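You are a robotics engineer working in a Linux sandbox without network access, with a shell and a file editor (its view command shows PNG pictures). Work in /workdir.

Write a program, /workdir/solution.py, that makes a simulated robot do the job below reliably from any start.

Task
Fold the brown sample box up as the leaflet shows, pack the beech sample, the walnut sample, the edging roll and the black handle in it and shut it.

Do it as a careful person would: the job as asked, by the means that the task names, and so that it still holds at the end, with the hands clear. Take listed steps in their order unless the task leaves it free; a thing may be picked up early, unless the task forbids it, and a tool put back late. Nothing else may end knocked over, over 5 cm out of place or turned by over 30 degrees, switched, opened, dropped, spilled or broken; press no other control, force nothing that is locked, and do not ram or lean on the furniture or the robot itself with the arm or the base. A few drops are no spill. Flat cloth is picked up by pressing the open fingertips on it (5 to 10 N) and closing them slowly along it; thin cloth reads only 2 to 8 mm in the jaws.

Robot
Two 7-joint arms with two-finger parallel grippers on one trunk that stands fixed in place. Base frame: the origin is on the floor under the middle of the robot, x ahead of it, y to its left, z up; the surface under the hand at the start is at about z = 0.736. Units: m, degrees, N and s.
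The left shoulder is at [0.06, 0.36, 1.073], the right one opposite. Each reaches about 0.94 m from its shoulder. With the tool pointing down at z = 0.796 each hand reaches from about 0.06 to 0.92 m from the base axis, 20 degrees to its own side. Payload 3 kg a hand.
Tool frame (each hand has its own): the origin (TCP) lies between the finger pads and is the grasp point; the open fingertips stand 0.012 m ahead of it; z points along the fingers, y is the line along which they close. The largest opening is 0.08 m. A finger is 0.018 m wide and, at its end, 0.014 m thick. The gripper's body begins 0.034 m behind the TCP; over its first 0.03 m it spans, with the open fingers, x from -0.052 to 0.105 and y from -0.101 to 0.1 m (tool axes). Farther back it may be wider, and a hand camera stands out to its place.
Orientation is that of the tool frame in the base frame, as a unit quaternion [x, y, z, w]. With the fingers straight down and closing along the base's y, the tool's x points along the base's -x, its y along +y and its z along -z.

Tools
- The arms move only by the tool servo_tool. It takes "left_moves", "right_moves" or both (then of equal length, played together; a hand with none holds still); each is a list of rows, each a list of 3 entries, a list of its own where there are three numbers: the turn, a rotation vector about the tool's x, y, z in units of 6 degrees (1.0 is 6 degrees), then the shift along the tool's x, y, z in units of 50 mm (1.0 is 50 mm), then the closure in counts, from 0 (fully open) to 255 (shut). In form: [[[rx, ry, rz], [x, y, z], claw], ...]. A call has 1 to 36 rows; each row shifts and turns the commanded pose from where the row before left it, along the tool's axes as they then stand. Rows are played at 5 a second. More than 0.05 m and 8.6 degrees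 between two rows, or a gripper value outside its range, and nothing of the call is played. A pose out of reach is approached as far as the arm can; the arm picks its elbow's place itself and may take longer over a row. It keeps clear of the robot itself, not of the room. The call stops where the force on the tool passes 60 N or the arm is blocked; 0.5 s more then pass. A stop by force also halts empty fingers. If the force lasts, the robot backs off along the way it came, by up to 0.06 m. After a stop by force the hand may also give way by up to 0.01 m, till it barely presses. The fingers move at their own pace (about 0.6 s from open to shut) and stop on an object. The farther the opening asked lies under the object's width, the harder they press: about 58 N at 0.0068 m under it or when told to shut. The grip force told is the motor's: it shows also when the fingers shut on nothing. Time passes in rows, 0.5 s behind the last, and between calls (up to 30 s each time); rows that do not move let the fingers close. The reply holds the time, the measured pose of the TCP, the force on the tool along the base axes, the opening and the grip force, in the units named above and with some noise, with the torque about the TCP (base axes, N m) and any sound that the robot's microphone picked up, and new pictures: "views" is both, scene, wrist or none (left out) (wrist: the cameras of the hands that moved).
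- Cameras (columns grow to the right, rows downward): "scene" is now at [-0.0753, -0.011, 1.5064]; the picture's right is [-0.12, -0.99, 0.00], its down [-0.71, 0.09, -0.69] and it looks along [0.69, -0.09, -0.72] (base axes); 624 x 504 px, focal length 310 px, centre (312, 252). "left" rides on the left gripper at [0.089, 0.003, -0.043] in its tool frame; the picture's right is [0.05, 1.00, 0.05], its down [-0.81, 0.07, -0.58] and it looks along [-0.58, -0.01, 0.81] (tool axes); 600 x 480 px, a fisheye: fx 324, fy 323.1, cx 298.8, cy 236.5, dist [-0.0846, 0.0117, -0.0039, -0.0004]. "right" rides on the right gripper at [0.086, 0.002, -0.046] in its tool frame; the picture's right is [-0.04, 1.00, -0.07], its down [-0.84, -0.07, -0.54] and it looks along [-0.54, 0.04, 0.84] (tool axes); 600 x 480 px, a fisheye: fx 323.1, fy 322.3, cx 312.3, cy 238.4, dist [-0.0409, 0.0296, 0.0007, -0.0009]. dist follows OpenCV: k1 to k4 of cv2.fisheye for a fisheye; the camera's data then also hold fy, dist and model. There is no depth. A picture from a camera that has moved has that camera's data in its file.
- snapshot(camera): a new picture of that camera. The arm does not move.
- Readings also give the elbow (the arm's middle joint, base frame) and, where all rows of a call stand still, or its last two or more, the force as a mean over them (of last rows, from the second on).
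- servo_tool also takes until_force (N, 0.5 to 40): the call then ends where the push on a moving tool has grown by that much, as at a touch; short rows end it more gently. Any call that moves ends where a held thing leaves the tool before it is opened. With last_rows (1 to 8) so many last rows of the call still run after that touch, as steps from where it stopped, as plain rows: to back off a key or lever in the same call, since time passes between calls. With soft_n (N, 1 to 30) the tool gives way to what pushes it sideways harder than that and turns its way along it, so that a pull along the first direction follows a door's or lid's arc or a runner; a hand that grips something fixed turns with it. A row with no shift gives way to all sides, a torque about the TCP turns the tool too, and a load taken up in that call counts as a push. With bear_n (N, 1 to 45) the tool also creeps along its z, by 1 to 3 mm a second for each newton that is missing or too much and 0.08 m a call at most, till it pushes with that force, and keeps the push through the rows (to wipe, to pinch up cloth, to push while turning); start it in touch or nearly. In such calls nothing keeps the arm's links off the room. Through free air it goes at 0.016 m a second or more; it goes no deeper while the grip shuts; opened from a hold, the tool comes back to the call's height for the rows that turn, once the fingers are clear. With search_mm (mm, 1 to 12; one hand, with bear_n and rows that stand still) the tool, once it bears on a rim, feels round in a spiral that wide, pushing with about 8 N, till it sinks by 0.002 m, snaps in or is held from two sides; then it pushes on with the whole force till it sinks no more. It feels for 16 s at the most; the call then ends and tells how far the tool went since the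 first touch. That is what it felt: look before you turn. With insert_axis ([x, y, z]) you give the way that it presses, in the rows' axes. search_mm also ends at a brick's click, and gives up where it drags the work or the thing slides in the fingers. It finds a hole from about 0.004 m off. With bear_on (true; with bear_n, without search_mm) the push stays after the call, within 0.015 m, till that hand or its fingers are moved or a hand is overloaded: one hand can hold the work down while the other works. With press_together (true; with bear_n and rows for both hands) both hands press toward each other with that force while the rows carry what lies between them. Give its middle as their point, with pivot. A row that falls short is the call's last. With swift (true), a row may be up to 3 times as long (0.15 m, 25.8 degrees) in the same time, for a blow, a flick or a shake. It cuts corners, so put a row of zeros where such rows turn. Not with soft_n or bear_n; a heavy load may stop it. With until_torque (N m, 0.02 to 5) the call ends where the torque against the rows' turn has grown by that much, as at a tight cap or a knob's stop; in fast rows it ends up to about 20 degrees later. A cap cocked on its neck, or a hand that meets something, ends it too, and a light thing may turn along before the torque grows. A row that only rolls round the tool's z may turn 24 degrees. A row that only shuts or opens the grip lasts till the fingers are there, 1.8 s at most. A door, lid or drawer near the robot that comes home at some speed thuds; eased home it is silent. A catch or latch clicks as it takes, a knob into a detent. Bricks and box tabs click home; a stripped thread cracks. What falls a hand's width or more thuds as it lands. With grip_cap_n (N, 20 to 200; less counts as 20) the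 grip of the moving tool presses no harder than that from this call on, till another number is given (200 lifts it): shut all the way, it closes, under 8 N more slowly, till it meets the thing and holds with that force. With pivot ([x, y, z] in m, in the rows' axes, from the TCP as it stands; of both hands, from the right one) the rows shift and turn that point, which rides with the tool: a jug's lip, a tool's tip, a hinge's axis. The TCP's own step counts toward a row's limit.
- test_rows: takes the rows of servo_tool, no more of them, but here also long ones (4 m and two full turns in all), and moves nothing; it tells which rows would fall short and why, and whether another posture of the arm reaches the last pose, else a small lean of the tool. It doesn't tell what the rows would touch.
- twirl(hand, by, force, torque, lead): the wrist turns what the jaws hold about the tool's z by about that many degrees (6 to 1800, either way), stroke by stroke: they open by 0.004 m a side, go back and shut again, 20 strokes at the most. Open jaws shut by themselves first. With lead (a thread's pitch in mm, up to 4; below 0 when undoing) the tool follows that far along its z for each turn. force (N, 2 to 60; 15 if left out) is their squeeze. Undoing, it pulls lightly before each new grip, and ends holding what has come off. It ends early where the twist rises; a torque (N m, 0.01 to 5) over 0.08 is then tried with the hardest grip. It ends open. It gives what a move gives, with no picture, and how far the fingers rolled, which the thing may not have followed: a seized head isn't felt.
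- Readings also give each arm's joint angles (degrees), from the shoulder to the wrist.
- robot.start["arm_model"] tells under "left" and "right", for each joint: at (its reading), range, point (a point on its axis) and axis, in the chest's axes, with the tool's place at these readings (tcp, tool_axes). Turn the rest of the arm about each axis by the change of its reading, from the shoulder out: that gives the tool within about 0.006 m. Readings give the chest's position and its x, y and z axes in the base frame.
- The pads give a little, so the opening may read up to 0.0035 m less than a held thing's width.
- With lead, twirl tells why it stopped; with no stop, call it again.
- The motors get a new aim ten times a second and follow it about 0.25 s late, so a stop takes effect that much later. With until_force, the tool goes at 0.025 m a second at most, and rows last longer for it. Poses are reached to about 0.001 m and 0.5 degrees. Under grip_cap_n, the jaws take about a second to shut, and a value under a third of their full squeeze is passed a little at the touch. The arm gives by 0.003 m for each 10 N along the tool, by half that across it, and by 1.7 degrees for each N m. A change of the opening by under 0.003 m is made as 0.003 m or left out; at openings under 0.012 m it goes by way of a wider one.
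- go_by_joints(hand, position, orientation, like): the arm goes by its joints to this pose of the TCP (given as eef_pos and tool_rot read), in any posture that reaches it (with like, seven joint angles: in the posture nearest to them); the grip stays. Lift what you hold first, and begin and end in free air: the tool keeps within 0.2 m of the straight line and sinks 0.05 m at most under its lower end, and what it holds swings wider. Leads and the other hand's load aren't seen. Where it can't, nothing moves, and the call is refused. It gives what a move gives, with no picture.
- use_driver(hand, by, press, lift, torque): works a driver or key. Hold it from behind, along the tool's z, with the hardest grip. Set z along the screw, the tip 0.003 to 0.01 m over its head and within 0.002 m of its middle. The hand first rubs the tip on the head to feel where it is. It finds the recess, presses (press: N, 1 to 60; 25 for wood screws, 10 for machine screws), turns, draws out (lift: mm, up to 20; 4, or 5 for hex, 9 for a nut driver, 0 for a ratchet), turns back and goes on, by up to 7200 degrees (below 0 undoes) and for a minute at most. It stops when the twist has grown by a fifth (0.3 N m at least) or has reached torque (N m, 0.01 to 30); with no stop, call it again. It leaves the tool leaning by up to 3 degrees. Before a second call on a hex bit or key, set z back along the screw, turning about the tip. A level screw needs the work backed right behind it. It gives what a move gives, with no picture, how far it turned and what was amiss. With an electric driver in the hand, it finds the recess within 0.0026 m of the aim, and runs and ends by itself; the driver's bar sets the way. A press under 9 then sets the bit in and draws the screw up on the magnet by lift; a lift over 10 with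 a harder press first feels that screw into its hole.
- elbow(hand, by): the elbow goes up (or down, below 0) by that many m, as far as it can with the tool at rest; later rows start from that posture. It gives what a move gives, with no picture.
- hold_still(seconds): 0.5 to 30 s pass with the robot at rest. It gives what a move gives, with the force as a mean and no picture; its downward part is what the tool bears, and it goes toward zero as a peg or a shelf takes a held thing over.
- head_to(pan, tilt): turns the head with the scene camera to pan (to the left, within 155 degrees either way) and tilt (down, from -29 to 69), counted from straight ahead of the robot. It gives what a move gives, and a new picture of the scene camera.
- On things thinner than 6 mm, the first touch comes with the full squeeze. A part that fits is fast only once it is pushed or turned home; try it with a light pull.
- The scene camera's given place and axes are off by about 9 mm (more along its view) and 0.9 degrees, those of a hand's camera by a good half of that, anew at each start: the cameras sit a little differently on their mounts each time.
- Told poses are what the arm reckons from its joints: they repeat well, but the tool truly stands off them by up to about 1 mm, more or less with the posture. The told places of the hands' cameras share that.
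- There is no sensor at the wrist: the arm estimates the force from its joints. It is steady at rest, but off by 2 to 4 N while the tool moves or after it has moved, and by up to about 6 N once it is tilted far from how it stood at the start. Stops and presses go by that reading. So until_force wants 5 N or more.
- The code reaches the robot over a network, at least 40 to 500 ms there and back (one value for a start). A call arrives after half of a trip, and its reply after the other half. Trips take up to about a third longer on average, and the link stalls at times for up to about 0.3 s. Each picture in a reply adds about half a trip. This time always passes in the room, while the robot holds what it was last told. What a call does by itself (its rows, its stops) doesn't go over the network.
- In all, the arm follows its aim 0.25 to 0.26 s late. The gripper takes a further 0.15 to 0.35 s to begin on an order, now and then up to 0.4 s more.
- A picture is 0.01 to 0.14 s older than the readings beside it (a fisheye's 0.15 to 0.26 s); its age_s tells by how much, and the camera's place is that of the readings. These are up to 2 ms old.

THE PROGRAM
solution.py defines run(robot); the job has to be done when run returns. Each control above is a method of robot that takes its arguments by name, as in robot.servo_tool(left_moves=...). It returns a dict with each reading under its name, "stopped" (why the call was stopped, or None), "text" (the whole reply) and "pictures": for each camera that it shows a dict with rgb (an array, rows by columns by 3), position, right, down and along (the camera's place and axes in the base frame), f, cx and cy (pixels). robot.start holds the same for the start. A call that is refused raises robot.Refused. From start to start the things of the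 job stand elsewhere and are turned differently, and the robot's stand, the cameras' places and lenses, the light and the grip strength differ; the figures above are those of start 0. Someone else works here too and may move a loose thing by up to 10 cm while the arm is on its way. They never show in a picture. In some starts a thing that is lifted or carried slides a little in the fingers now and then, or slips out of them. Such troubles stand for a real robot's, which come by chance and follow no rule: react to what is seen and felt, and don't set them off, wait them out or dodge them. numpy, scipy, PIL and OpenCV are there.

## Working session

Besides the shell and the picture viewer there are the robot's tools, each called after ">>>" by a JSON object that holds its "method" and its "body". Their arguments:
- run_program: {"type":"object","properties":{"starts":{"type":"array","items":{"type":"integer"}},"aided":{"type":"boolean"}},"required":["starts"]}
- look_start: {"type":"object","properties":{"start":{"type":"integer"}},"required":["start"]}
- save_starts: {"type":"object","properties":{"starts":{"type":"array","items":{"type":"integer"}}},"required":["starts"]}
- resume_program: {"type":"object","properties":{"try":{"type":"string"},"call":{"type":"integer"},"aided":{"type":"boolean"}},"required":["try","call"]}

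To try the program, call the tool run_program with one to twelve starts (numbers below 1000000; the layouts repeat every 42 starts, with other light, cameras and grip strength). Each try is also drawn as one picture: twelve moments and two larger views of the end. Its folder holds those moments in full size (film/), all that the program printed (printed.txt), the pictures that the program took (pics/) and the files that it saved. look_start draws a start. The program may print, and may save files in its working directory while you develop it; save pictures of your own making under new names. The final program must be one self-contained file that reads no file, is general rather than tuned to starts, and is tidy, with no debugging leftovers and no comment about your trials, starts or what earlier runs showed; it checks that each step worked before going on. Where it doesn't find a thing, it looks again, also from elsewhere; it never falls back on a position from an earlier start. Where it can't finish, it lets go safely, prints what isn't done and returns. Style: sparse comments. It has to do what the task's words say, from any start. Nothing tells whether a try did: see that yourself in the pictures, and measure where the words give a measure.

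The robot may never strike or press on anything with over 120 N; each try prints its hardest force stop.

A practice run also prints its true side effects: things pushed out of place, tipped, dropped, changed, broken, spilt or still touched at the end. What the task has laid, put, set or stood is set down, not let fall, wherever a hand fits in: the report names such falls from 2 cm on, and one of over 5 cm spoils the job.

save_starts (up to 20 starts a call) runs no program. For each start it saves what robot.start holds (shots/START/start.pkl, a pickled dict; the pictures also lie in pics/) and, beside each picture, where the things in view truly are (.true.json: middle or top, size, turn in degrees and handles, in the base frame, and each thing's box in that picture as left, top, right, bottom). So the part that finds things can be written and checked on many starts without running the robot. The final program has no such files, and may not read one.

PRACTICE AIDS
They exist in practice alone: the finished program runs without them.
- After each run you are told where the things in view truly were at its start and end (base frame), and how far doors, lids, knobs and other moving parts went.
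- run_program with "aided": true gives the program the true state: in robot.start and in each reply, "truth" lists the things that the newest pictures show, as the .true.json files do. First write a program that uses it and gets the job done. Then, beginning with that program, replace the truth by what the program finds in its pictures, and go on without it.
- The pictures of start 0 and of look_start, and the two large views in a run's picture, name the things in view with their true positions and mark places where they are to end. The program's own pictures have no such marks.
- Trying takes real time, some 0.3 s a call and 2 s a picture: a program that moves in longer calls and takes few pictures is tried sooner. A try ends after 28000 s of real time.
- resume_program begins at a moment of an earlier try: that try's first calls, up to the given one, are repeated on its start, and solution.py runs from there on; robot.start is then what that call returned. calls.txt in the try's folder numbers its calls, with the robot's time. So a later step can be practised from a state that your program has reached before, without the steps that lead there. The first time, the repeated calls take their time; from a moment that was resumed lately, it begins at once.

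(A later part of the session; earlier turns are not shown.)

```bash
cd /workdir && cat src/z_dev.py; cat dev/t dev/s.py dev/m.py
```

```text
# ---------------------------------------------------------------- development only
import os, pickle, time, glob, traceback, sys
from scipy.spatial import cKDTree
sys.path.insert(0,'/workdir'); sys.path.insert(0,'/workdir/dev')
from lib import true_pose
np.set_printoptions(precision=1,suppress=True,linewidth=200)
LOG=['log.txt']
def log(*a):
    with open(LOG[0],'a') as f: print(*a,file=f)
TN={'right side':('side',1),'left side':('side',-1),'right front ear':('ear',1,-1),'left front ear':('ear',-1,-1),'right back ear':('ear',1,1),'left back ear':('ear',-1,1),'front wall':'front','wall top':'top','inner wall':'inner','back wall':'back','lid':'lid','right lid wing':('wing',1),'left lid wing':('wing',-1),'lid flap':'flap'}
def short(k): return k if isinstance(k,str) else k[0]+''.join('+' if v>0 else '-' for v in k[1:])
def true_item(t,z):
    s=1000*np.array(t['size']); s=(s[1],s[2],s[0]) if 'handle' in t['name'] else (s[1],s[0],s[2])
    return Block(pose((*(1000*np.array(t['centre'][:2])),z),rz(t['yaw']+90)),s)
def stand_block(x,y,yaw,z): return Block(pose((x,y,z),rz(yaw)@ry(27),(-100,0,0)),(200,420,297))
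def true_stand(t,z):
    yaw=t['yaw']+90; c,s=cs(yaw); return stand_block(1000*t['centre'][0]-96*c,1000*t['centre'][1]-96*s,yaw,z)
def arm_balls(h,q):
    T,P,A=h.forward(q); f=A[4]*np.sign(A[4]@(P[4]-P[3])); z=T[:3,2]
    side=A[5]*np.sign(A[5]@np.cross(P[6]-P[5],z))*-h.side
    seg=lambda a,b,r:np.c_[np.linspace(a,b,6),np.full(6,r)]
    G=apply(T,gripper_points(h.jaw))[::3]
    return np.r_[seg(P[3]-A[3]*60,P[3]+A[3]*60,60),seg(P[4]-f*310,P[4]-f*210,60),seg(P[4]-f*200+side*60,P[4]+side*85,35),seg(P[5]-side*10,P[5]+side*70,50),seg(P[6]-z*150,P[6]-z*20,47)]
NARROW=np.concatenate([shell(*b) for b in BODY[:3]+BRACKET])
def gpts(j): return np.concatenate([NARROW]+[shell(*b) for b in finger_blocks(j)])
class DevRig(Rig):
    def __init__(s,robot):
        super().__init__(robot); s.n=0; s.T={}; s.seen={}; s.old={}; s.worst={}; s.note(robot.start); s.job=None; s.trace=[]
    def note(s,rep):
        for t in rep.get('truth') or []: s.T[t['name']]=t; s.seen[t['name']]=s.n
        if rep.get('truth'): s.trep=rep
    def true_folds(s): return {v:s.T['brown sample box '+k]['now'] for k,v in TN.items() if s.seen.get('brown sample box '+k)==s.n}
    def call(s,tool,**kw):
        s.n+=1; rep=super().call(tool,**kw); s.note(rep)
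        for l in rep['text'].split('\n'):
            if 'out of reach' in l and 'short by' in l: log('  !',s.n,l[:10],l[58:170])
            if 'heard' in l and 'click, click' not in l: log('  !',s.n,l[:100])
        if rep.get('stopped') and s.n>20: log('  !',s.n,'STOP',rep['stopped'][11:70].replace('the force on the tool changed by as muc','touch'))
        if s.job:
            j=s.job; R=j.box[:3,:3].T; out='%d %s %s t%.0f'%(s.n,[f.name for f in traceback.extract_stack() if f.name not in('call','move','shift','grip','wait','<lambda>')][-1],tool[:5],s.reply['time_s'])
            def ch(k,v,tol):
                if k in s.old and np.max(np.abs(np.array(v)-s.old[k]))<tol: return False
                s.old[k]=np.array(v); return True
            out+=''.join(' %s=%.0f'%(short(k),v) for k,v in s.true_folds().items() if ch(k,v,1.5))
            if s.seen.get('brown sample box')==s.n:
                t=s.T['brown sample box']; v=[*apply(inverse(j.box),1000*np.array(t['centre'])),wrap(t['yaw']-j.yaw),t['tilt']]
                if ch('box',v,1.5): out+=' box %.0f %.0f %.0f y%.0f t%.0f'%tuple(v)
            for h in (s.left,s.right):
                if ch(h.name+'e',R@h.give,1.2): out+=' %s:e %.1f %.1f %.1f'%(h.name[0],*(R@h.give))
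                if ch(h.name+'F',R@h.force,4): out+=' %s:F %.0f %.0f %.0f'%(h.name[0],*(R@h.force))
                if ch(h.name+'g',h.gap,0.4) and abs(h.gap-h.jaw)>1.8: out+=' %s:g%.1f'%(h.name[0],h.gap)
            with open(LOG[0].replace('log','trace'),'a') as f: print(out,file=f)
            a,b=arm_balls(s.left,s.left.joints),arm_balls(s.right,s.right.joints)
            s.low('arms',(np.linalg.norm(a[:,None,:3]-b[None,:,:3],axis=2)-a[:,3:]-b[:,3]).min())
            for h in (s.left,s.right): s.low('elbow',(h.forward(h.joints)[1][3][2]-j.box[2,3])/5); s.low('q5',-abs(h.joints[4]))
        return rep
    def low(s,k,v):
        if v<s.worst.get(k,(1e9,))[0]: s.worst[k]=(round(float(v)),s.n)
    def move(s,paths,**kw):
        if s.job:
            cur={h:(h.aim,h.jaw) for h in (s.left,s.right)}
            for i in range(max(map(len,paths.values()))):
                new=dict(cur)
                for h,p in paths.items(): w=p[min(i,len(p)-1)]; new[h]=(w[0],cur[h][1] if w[1] is None else w[1])
                n=1+int(max(np.linalg.norm(new[h][0][:3,3]-cur[h][0][:3,3])+2*np.linalg.norm(turn_vector((inverse(new[h][0])@cur[h][0])[:3,:3])) for h in cur)/40)
                for t in np.linspace(0,1,n+1)[1:]:
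                    G=[apply(blend(cur[h][0],new[h][0],t),gpts(new[h][1])[::2]) for h in cur]
                    if np.linalg.norm(G[0].mean(0)-G[1].mean(0))<300: s.low('grips',cKDTree(G[0]).query(G[1],distance_upper_bound=40)[0].min().clip(0,99))
                    for g in G:
                        s.low('body',g[:len(NARROW)//2,2].min()-s.job.box[2,3])
                        if s.job.stand: s.low('stand',s.job.stand.distance(g))
                        if s.job.items and 'pack' not in s.job.stage and 'room' not in s.job.stage and 'shut' not in s.job.stage: s.low('items',clearance(g,s.job.items.values()))
                cur=new
        return super().move(paths,**kw)
RealRig=Rig; Rig=DevRig
class DevJob(Job):
    stage=''; res=[]; panels=()
    def view(s,hand=None):
        v=super().view(hand); rig=s.rig; kind=[f.name for f in traceback.extract_stack() if f.name not in('view','<listcomp>','<lambda>')][-1]
        pic=dict(v.lens,rgb=cv2.imencode('.png',v.lens['rgb'])[1]); os.makedirs('looks',exist_ok=True); s.truth=rig.trep['truth'] if rig.seen and max(rig.seen.values())==rig.n else None
        pickle.dump(dict(kind=kind,stage=s.stage,hand=hand and hand.name,pic=pic,panels=s.panels,card=hand and hand.card_colour,mount=v.mount,poses={h.name:(h.pose,h.gap) for h in (s.left,s.right)},box=s.box,folds=dict(s.folds),items={k:(b.frame,b.size) for k,b in s.items.items()},truth=s.truth,T=rig.T),open('looks/%03d.pkl'%rig.n,'wb'))
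        return v
    def box_err(s):
        x=s.truth and true_pose(dict(truth=s.truth))
        if x is None: return np.zeros(3)
        d=inverse(s.on_bench(1000*x[0],1000*x[1],x[2]))@s.box; return np.array([*d[:2,3],heading(d)])
    def look(s,hand,*panels):
        old=s.box; s.panels=panels; r=super().look(hand,*panels); e=s.box_err(); d=inverse(old)@s.box; f=s.rig.true_folds()
        if np.hypot(*d[:2,3])>8 or abs(heading(d))>3: log('  ',s.rig.n,'box moved',d[:2,3],round(heading(d),1))
        if np.hypot(*e[:2])>3.5 or abs(e[2])>1.3: log('  !',s.rig.n,'look err',e)
        if HELP and s.truth:
            s.folds.update({k:f[k] for k in panels if k in f})
            if np.hypot(*e[:2])>4: s.box=s.box@inverse(pose((*e[:2],0),rz(e[2])))
        return r
    def measure_fold(s,v,k,*a):
        r=super().measure_fold(v,k,*a); f=s.rig.true_folds()
        if abs(r-f.get(k,r))>5 or k=='lid' or r<35: s.res+=['%s=%.0f'%(short(k),r)+('/%.0f'%f[k] if k in f else '')]
        return r
    def survey(s):
        super().survey(); t=s.rig.T.get('brown sample box')
        s.res=(['z %.1f'%(s.box[2,3]-1000*t['foot_top_z'][0]),s.box_err()] if t else [])
    def item_err(s,name,tag):
        if name not in s.rig.T: return
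        t=true_item(s.rig.T[name],s.box[2,3]); e=inverse(t.frame)@s.items[name].frame; a=0 if 'sample' not in name else wrap(heading(e),0,180)
        if np.hypot(*e[:2,3])>(6 if tag=='see' else 12) or abs(a)>8: log('  !',s.rig.n,tag,name,'err',e[:2,3],round(a))
    def sees_item(s,hand,name,**k):
        s.panels=name; r=super().sees_item(hand,name,**k)
        if not r: log('  !',s.rig.n,name,'not seen')
        s.item_err(name,'see'); return r
    def search(s,views,names,least):
        m=super().search(views,names,least)
        if m: log('  !',s.rig.n,'missing',m)
        for n in names:
            if n not in m: s.item_err(n,'search')
        return m
    def lever(s,hand,name,spot,width,squeeze):
        if squeeze>4: log('  !',s.rig.n,'second lever',name)
        super().lever(hand,name,spot,width,squeeze)
    def lock_front(s):
        n=s.rig.n; r=super().lock_front(); f=s.rig.true_folds(); s.res+=['lock %d top=%s ff%s'%(s.rig.n-n,f.get('top'),s.rig.reply['right_finger_force'])]; return r
    def release(s,hand,T):
        n=s.rig.n; super().release(hand,T)
        if s.rig.n-n>4: log('  !',n,'clung',s.rig.n-n)
    def stands_upright(s,hand,back):
        r=super().stands_upright(hand,back); e=s.box_err()
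        if not r or np.hypot(*e[:2])>5: log('  !',s.rig.n,'upright',r,e)
        return r
    def is_shut(s,hand):
        r=super().is_shut(hand); f=s.rig.true_folds(); s.res+=['shut %s %.0f'%(r,f.get('lid',0)+f.get('back',0))]; return r
    def stand_back(s):
        log('  FAILED',s.rig.n,sys.exc_info()[1])
        for c in ('scene','left','right'): s.rig.call('snapshot',camera=c)
        if not RETRY: raise RuntimeError('stop')
        super().stand_back()
CK=None; HELP=False; VERB=False; RETRY=True
def run(robot,cls=None,until=None):
    job=(cls or DEVJOB)(robot); rig=job.rig; rig.job=job; first=0; t0=time.time(); st=robot.start
    key=lambda r:np.r_[r['left_eef_pos'],r['right_eef_pos'],r['time_s']/1000]
    if st['time_s']>1:
        d,f=min(((pickle.load(open(f,'rb')),f) for f in glob.glob(CK or '/workdir/runs/*/ck_*.pkl')),key=lambda x:np.linalg.norm(x[0]['key']-key(st)))
        log('resumed',f); first=d['step']; rig.n=d['n']; rig.T=d['T']; rig.clicks=d['clicks']
        job.__dict__.update(d['job']); job.items={k:Block(*v) for k,v in d['items'].items()}; job.stand=Block(*d['stand'])
        for h in (job.left,job.right): h.aim,h.jaw,h.mount,h.card_colour=d[h.name]
        if CK:
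            for h in (job.left,job.right): h.aim,h.jaw=h.pose,h.gap
            job.take_stock()
    for i,(name,step) in enumerate(job.steps()):
        if i<first: continue
        if i>(until or UNTIL): break
        job.stage=name; job.res=[]; rig.worst={}; err=None
        try: err=job.attempt(step)
        except RuntimeError as e: err=e
        except Failed as e: err=e
        except Exception: err=traceback.format_exc()
        lim=dict(arms=25,grips=8,body=10,stand=8,items=6,elbow=50,q5=-130)
        log(i,name[-14:],'c%d t%.0f'%(rig.n+1,rig.reply['time_s']),*job.res,*['%s%s'%(k,v) for k,v in rig.worst.items() if v[0]<lim[k]])
        if err:
            log('FAILED',err)
            for c in ('scene','left','right'): rig.call('snapshot',camera=c)
            break
        rig.wait(0.5)
        if LOG[0]=='log.txt': pickle.dump(dict(key=key(rig.reply),step=i+1,n=rig.n,T=rig.T,clicks=rig.clicks,job={k:v for k,v in job.__dict__.items() if k not in('rig','left','right','hands','items','stand','bench_views')},items={k:(v.frame,v.size) for k,v in job.items.items()},stand=(job.stand.frame,job.stand.size),**{h.name:(h.aim,h.jaw,h.mount,h.card_colour) for h in (job.left,job.right)}),open('ck_%d.pkl'%i,'wb'))
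    log('real %.0f'%(time.time()-t0))
DEVJOB=DevJob; UNTIL=99
#!/bin/bash
awk -v a=$2 -v b=$3 '$1>=a && $1<=b && !($2=="view" && NF==4)' /workdir/runs/${1/_/_start}/trace.txt | sed 's/ servo t[0-9]*//' | cut -c1-${4:-130}
import sys; sys.path.insert(0,'/workdir/dev')
from lk import *
ims=[]
for a in sys.argv[1:]:
    r,k=a.split(':'); r=r.replace('_','_start'); fs=sorted(glob.glob(f'/workdir/runs/{r}/looks/*.pkl')); f=min(fs,key=lambda f:abs(int(f[-7:-4])-int(k))); d=load(f)
    ims.append((d['pic']['rgb'][::-1,::-1] if d['hand'] else d['pic']['rgb'],'%s %d %s'%(r,d['n'],d['kind'])))
    print(r,d['n'],[(t['name'][:4],np.round(1000*np.array(t['centre'])).tolist(),t.get('tilt')) for t in d['truth'] or [] if t['name'] in('beech sample','walnut sample','edging roll','black handle')],d['hand'] and (d['poses'][d['hand']][0][:3,3].round(),round(d['poses'][d['hand']][1])))
sheet(ims,min(3,len(ims)),(520,416))
import cv2,glob,numpy as np,sys
A=[];B=[]
for r in sorted(glob.glob(f'/workdir/runs/{sys.argv[1]}_start*')):
    fs=sorted(glob.glob(r+'/pics/*_right.png'),key=lambda f:int(f.split('/')[-1].split('_')[0]))
    for L,f in ((A,fs[-2]),(B,fs[-1])):
        im=cv2.resize(cv2.imread(f),(320,256),interpolation=cv2.INTER_AREA); cv2.putText(im,f'{r[-4:]} {f[-13:-10]}',(4,16),0,0.55,(0,255,255),1); L.append(im)
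cv2.imwrite('/workdir/dev/a.png',np.vstack([np.hstack(A[:5]),np.hstack(B[:5]),np.hstack(A[5:]),np.hstack(B[5:])]))
```

```bash
cd /workdir && ls runs/114_start326/pics | awk -F_ '$1>=500 && $1<=515'; cat dev/p.py; grep -h "passed its limit\|passed its l" runs/1[01]*/log.txt | cut -c1-160 | head -30; grep -l "passed its l" runs/*/log.txt | tail -20
```

```text
501_right.json
501_right.png
512_left.json
512_left.png
import cv2,glob,numpy as np,sys
# p.py 111_1030 first last [width]: montage of the program's own pictures
a,b=sys.argv[1].split('_'); w=int(sys.argv[4]) if len(sys.argv)>4 else 380
n=lambda f:int(f.split('/')[-1].split('_')[0])
fs=[f for f in sorted(glob.glob(f'/workdir/runs/{a}_start{b}/pics/*.png'),key=n) if int(sys.argv[2])<=n(f)<=int(sys.argv[3])]
L=[]
for f in fs:
    im=cv2.resize(cv2.imread(f),(w,w*4//5),interpolation=cv2.INTER_AREA); cv2.putText(im,f.split('/')[-1][:-4],(4,16),0,0.55,(0,255,255),1); L.append(im)
k=min(4,len(L)); L+=[0*L[0]]*(-len(L)%k)
cv2.imwrite('/workdir/dev/a.png',np.vstack([np.hstack(L[i:i+k]) for i in range(0,len(L),k)]))
  ! 354 STOP row 2 (right hand): the force on the tool passed its limit 
  FAILED 354 a move was stopped: stopped in row 2 (right hand): the force on the tool passed its limit at 75 N (the readings are from after the stop) (hand on t
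  ! 510 STOP row 9 (left hand): the force on the tool passed its limit a
  FAILED 510 a move was stopped: stopped in row 9 (left hand): the force on the tool passed its limit at 60 N (the readings are from after the stop); the comman
runs/029_start40/log.txt
runs/031_start40/log.txt
runs/056_start18/log.txt
runs/057_start50/log.txt
runs/059_start112/log.txt
runs/066_start120/log.txt
runs/066_start91/log.txt
runs/066_start95/log.txt
runs/067_start121/log.txt
runs/067_start125/log.txt
runs/067_start144/log.txt
runs/072_start123/log.txt
runs/078_start136/log.txt
runs/078_start138/log.txt
runs/079_start155/log.txt
runs/082_start191/log.txt
runs/094_start190/log.txt
runs/098_start306/log.txt
runs/104_start323/log.txt
runs/114_start326/log.txt
```

```bash
cd /workdir && diff -r src dev/src_v109 | head -200
```

```text
diff -r src/a_robot.py dev/src_v109/a_robot.py
17d16
< GENTLE_GRIP, FULL_GRIP = 30, 200
160c159
<     def follow(self, *path, step=5, swing=5):
---
>     def follow(self, *path, step=5, swing=5, **options):
164c163
<                 stopped = self.move(waypoint, step=step, swing=swing, may_stop=True)
---
>                 stopped = self.move(waypoint, step=step, swing=swing, may_stop=True, **options)
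226,227d224
<         if all(hand.jaw > 0 for hand in paths):
<             options.setdefault('grip_cap_n', FULL_GRIP)  # A cap left on slows the jaws.
diff -r src/d_items.py dev/src_v109/d_items.py
32,34c32
<     """How much the colour at the points `face` speaks against its being that item, given the card's colour."""
<     if card is None:
<         return 0.0
---
>     """How much the colour at the points `face` speaks against its being that item."""
diff -r src/e_place.py dev/src_v109/e_place.py
118,119c118,119
<     def find_blank(self):
<         """Finds the flat blank roughly with the head's camera."""
---
>     def find_box(self):
>         """Finds the box roughly with the head's camera."""
123c123,125
<             box, score = locate(view, FLAT_MARKS, self.on_bench(600, 120, 0), 300, 15, np.arange(0, 360, 6), 3.0)
---
>             marks = box_marks(self.folds, 1000 * UP)
>             box, score = locate(view, marks[marks[:, 6] == 0], self.on_bench(600, 120, 0), 300, 15,
>                                 np.arange(0, 360, 6), 3.0)
129,141d130
<     def seek_box(self):
<         """Finds the box roughly by looking round its last known place."""
<         fits = []
<         for x, y in ((0, -170), (-120, 0), (0, 170), (120, 0)):
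<             guess = shifted(self.box, x, y, 0)
<             view = self.hover(self.right, guess[:3, 3], 250, 230)
<             marks = box_marks(self.folds, apply(inverse(guess), view.eye))
<             box, _ = locate(view, marks, guess, 120, 10, np.arange(-45, 46, 5), 5.0)
<             fits.append((box, agreement(view, moved(box, marks)).sum() / max(len(marks), 25)))
<         box, score = max(fits, key=lambda found: found[1])
<         self.require(score > 0.3, 'the box was not found')
<         self.box = box
< 
182c171
<     def sees_item(self, hand, name, by_colour=True):
---
>     def sees_item(self, hand, name):
184,185c173,174
<         expected, card = self.items[name], hand.card_colour if by_colour else None
<         item, score = fit_item(self.view(hand), name, expected.frame, card, 15, 30)
---
>         expected = self.items[name]
>         item, score = fit_item(self.view(hand), name, expected.frame, hand.card_colour, 15, 30)
194c183
<         scene = self.find_blank()
---
>         scene = self.find_box()
diff -r src/f_job.py dev/src_v109/f_job.py
33c33
<         hand.grip(0, grip_cap_n=GENTLE_GRIP, may_stop=True)
---
>         hand.grip(0, grip_cap_n=30, may_stop=True)
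265c265
<             left.follow(self.astride(*step), step=6, swing=4)
---
>             left.follow(self.astride(*step), step=6, swing=4, grip_cap_n=200)
559c559
<             if self.sees_item(hand, name, by_colour=False) and np.linalg.norm(self.items[name].place - item.place) < 9:
---
>             if self.sees_item(hand, name) and np.linalg.norm(self.items[name].place - item.place) < 9:
566c566
<                 hand.grip(0, grip_cap_n=GENTLE_GRIP, may_stop=True)
---
>                 hand.grip(0, grip_cap_n=30, may_stop=True)
592c592
<             hand.grip(0, grip_cap_n=GENTLE_GRIP, may_stop=True)
---
>             hand.grip(0, may_stop=True)
684,689d683
<         left.move(self.at((0, 340, 110), rx(-45) @ down(180), 0))
<         swing = [self.lid_swing(back, np.interp(back, (40, 80), (0, 80))) for back in range(25, 91, 5)]
<         swing += [self.behind_lid(90, lid, 58, 84, 80) for lid in range(5, 31, 5)]
<         for first in range(0, len(swing), 4):
<             left.move(*swing[first:first + 4])
<             self.require(right.give[2] > 2, 'the box slid from under the fingers')
690a685,687
>         left.move(self.at((0, 340, 110), rx(-45) @ down(180), 0),
>                   *[self.lid_swing(back, np.interp(back, (40, 80), (0, 80))) for back in range(25, 91, 5)])
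>         left.move(*[self.behind_lid(90, lid, 58, 84, 80) for lid in range(5, 31, 5)])
714a712
>         contours = self.look(hand).contours
716,722c714,718
<         with suppress(Failed):
<             contours = self.look(hand).contours
<             lids = [self.box @ panel_frames({**self.folds, 'lid': angle})['lid'] for angle in range(88, 93)]
<             level = any(agreement(contours, moved(lid, sides)).sum() > 0.3 * len(sides) for lid in lids)
<             face = contours.project(apply(self.box, shell((-70, 70), (-55, -12), (WALL, WALL + CARD), 1.5)))
<             if level and np.linalg.norm(sample(smooth(contours.field, 2), face), axis=1).mean() < 0.07:
<                 return True
---
>         lids = [self.box @ panel_frames({**self.folds, 'lid': angle})['lid'] for angle in range(88, 93)]
>         level = any(agreement(contours, moved(lid, sides)).sum() > 0.3 * len(sides) for lid in lids)
>         face = contours.project(apply(self.box, shell((-70, 70), (-55, -12), (WALL, WALL + CARD), 1.5)))
>         if level and np.linalg.norm(sample(smooth(contours.field, 2), face), axis=1).mean() < 0.07:
>             return True
751c747,748
<             self.seek_box()
---
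>             self.rest(self.right)
>             self.find_box()
diff -r src/z_dev.py dev/src_v109/z_dev.py
108,109c108,109
<     def sees_item(s,hand,name,**k):
<         s.panels=name; r=super().sees_item(hand,name,**k)
---
>     def sees_item(s,hand,name):
>         s.panels=name; r=super().sees_item(hand,name)
```

```bash
cd /workdir && for f in $(grep -l "passed its l" runs/*/log.txt); do d=$(dirname $f); for n in $(grep "STOP.*passed its l" $f | awk '{print $2}'); do echo "$d $(grep "^  FAILED $n" $f | grep -o 'row [0-9]* ([a-z]* hand)\|at [0-9]* N' | tr '\n' ' ') $(awk -v n=$n '$1==n' $d/trace.txt | cut -c1-110)"; done; done 2>/dev/null | tail -40; grep -h -i "hardest" runs/11[0-4]*/printed.txt | sort | uniq -c
```

```text
runs/017_start0  
runs/017_start1  
runs/020_start7  
runs/024_start7  
runs/029_start40  
runs/031_start40  
runs/056_start18 row 3 (right hand) at 61 N  494 lever servo t822 lid=0 flap=64 box 6 0 1 y-0 t0 l:e 0.4 -1.9 4.2 l:F 0 0 -0 r:e 4.6 1.4 17.8 r:F 0 1 2
runs/057_start50 row 4 (left hand) at 60 N  380 lever servo t750 l:e 3.4 -0.1 1.4 r:F -0 1 3
runs/059_start112 row 4 (left hand) at 60 N  353 lever servo t706 ear-+=90 l:e 1.4 -0.0 1.2 r:F -1 -1 3
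runs/066_start120 row 4 (left hand) at 60 N  359 lever servo t701 l:e 4.4 -0.7 1.2 l:F 0 1 -0 r:F -3 1 2
runs/066_start91 row 2 (left hand) at 60 N  312 lever servo t616 l:e 3.0 -1.0 1.3 r:F 2 2 2
runs/066_start91 row 4 (left hand) at 60 N  341 lever servo t666 l:e 2.7 1.2 1.9 r:F -0 1 1
runs/066_start95 row 4 (left hand) at 60 N  360 lever servo t660 ear-+=92 l:e 5.2 0.1 1.3 l:F -1 -1 1 r:F -0 1 3
runs/067_start121 row 4 (left hand) at 60 N  336 lever servo t680 l:e 4.5 -0.2 1.2 r:F -1 2 3
runs/067_start121 row 3 (left hand) at 60 N  365 lever servo t732 l:e 7.0 -0.0 1.2 l:F 1 -0 0 r:F 0 1 3
runs/067_start125 row 5 (left hand) at 64 N  373 fold_front servo t638 front=86 inner=79 back=15 wing-=1 box 15 -72 24 y37 t16 l:e 11.5 -49.4 19.3 l:F 7 -7
runs/067_start144 row 3 (left hand) at 60 N  382 lever servo t706 l:e 6.5 -0.3 1.8 l:F -0 1 1 l:g2.8 r:F -4 -1 3
runs/072_start123 row 2 (left hand) at 60 N  407 lever servo t734 l:e 1.7 -1.3 1.0 r:F 2 2 3
runs/078_start136 row 1 (left hand) at 60 N  350 lever servo t685 l:e 3.2 0.2 0.0 l:F 2 -1 -2 r:F -3 -0 5
runs/078_start138 row 3 (left hand) at 60 N  367 lever servo t625 ear-+=90 l:e 4.2 -0.9 0.5 l:F -1 -0 -0 r:F 0 -2 1
runs/079_start155 row 9 (left hand) at 60 N  368 lever servo t677 ear-+=91 l:e -0.6 -1.0 2.3 r:F -2 2 -2
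runs/082_start191 row 5 (right hand) at 60 N  121 lever servo t202 l:F 1 2 -0 r:e 2.0 -0.5 10.3
runs/082_start191 row 4 (left hand) at 60 N  454 lever servo t788 l:e 3.0 -0.6 0.5 r:F -3 -0 3
runs/094_start190 row 4 (left hand) at 101 N  430 fold_wings servo t798 l:e -1.0 -0.9 1.7 l:F -2 2 8
runs/098_start306  83 lower servo t158 r:e -0.4 -0.3 2.3
runs/104_start323 row 2 (right hand) at 75 N  354 rise servo t615 side-=76 top=64 inner=36 back=2 box 35 -87 20 y2 t7 l:e 9.9 -9.0 -40.9 l:F 6 -0 -4 r:e 12.
runs/114_start326 row 9 (left hand) at 60 N  510 lever servo t920 l:e 0.3 0.1 2.0 r:F -1 0 2
```

View /workdir/runs/114_start326/pics/512_left.png

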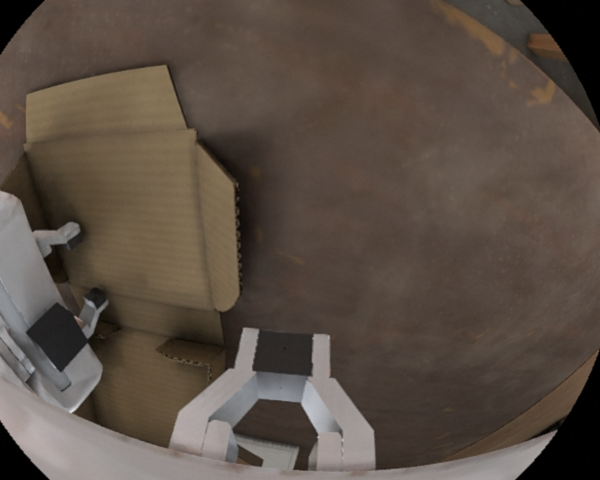

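```bash
cd /workdir && cat dev/final && dev/final && cp solution.py dev/solution_115.py && cp -r src dev/src_v115 && wc solution.py && python3 -m pyflakes solution.py; grep -n "open(\|import \|#" solution.py | head -40
```

```text
#!/bin/bash
cd /workdir; cat src/[a-y]_*.py > solution.py; python3 -c "import ast;ast.parse(open('solution.py').read())"; awk 'length>120{print FILENAME":"FNR": long"}' src/[a-y]_*.py; wc -l solution.py
1774 solution.py
 1774 10111 84339 solution.py
6:from contextlib import suppress
7:from copy import copy
8:from functools import cached_property, lru_cache, partial
9:from itertools import product
11:import cv2
12:import numpy as np
13:from scipy.ndimage import map_coordinates, maximum_filter
14:from scipy.optimize import least_squares
15:from scipy.spatial.transform import Rotation
227:            options.setdefault('grip_cap_n', FULL_GRIP)  # A cap left on slows the jaws.
644:# Each item's usual size, and its colour less that of the card.
990:    # Holding and moving the box
1076:    # Folding
1404:    # Packing
1622:    # Shutting
1698:    # The whole job
python3.13: No module named pyflakes
```

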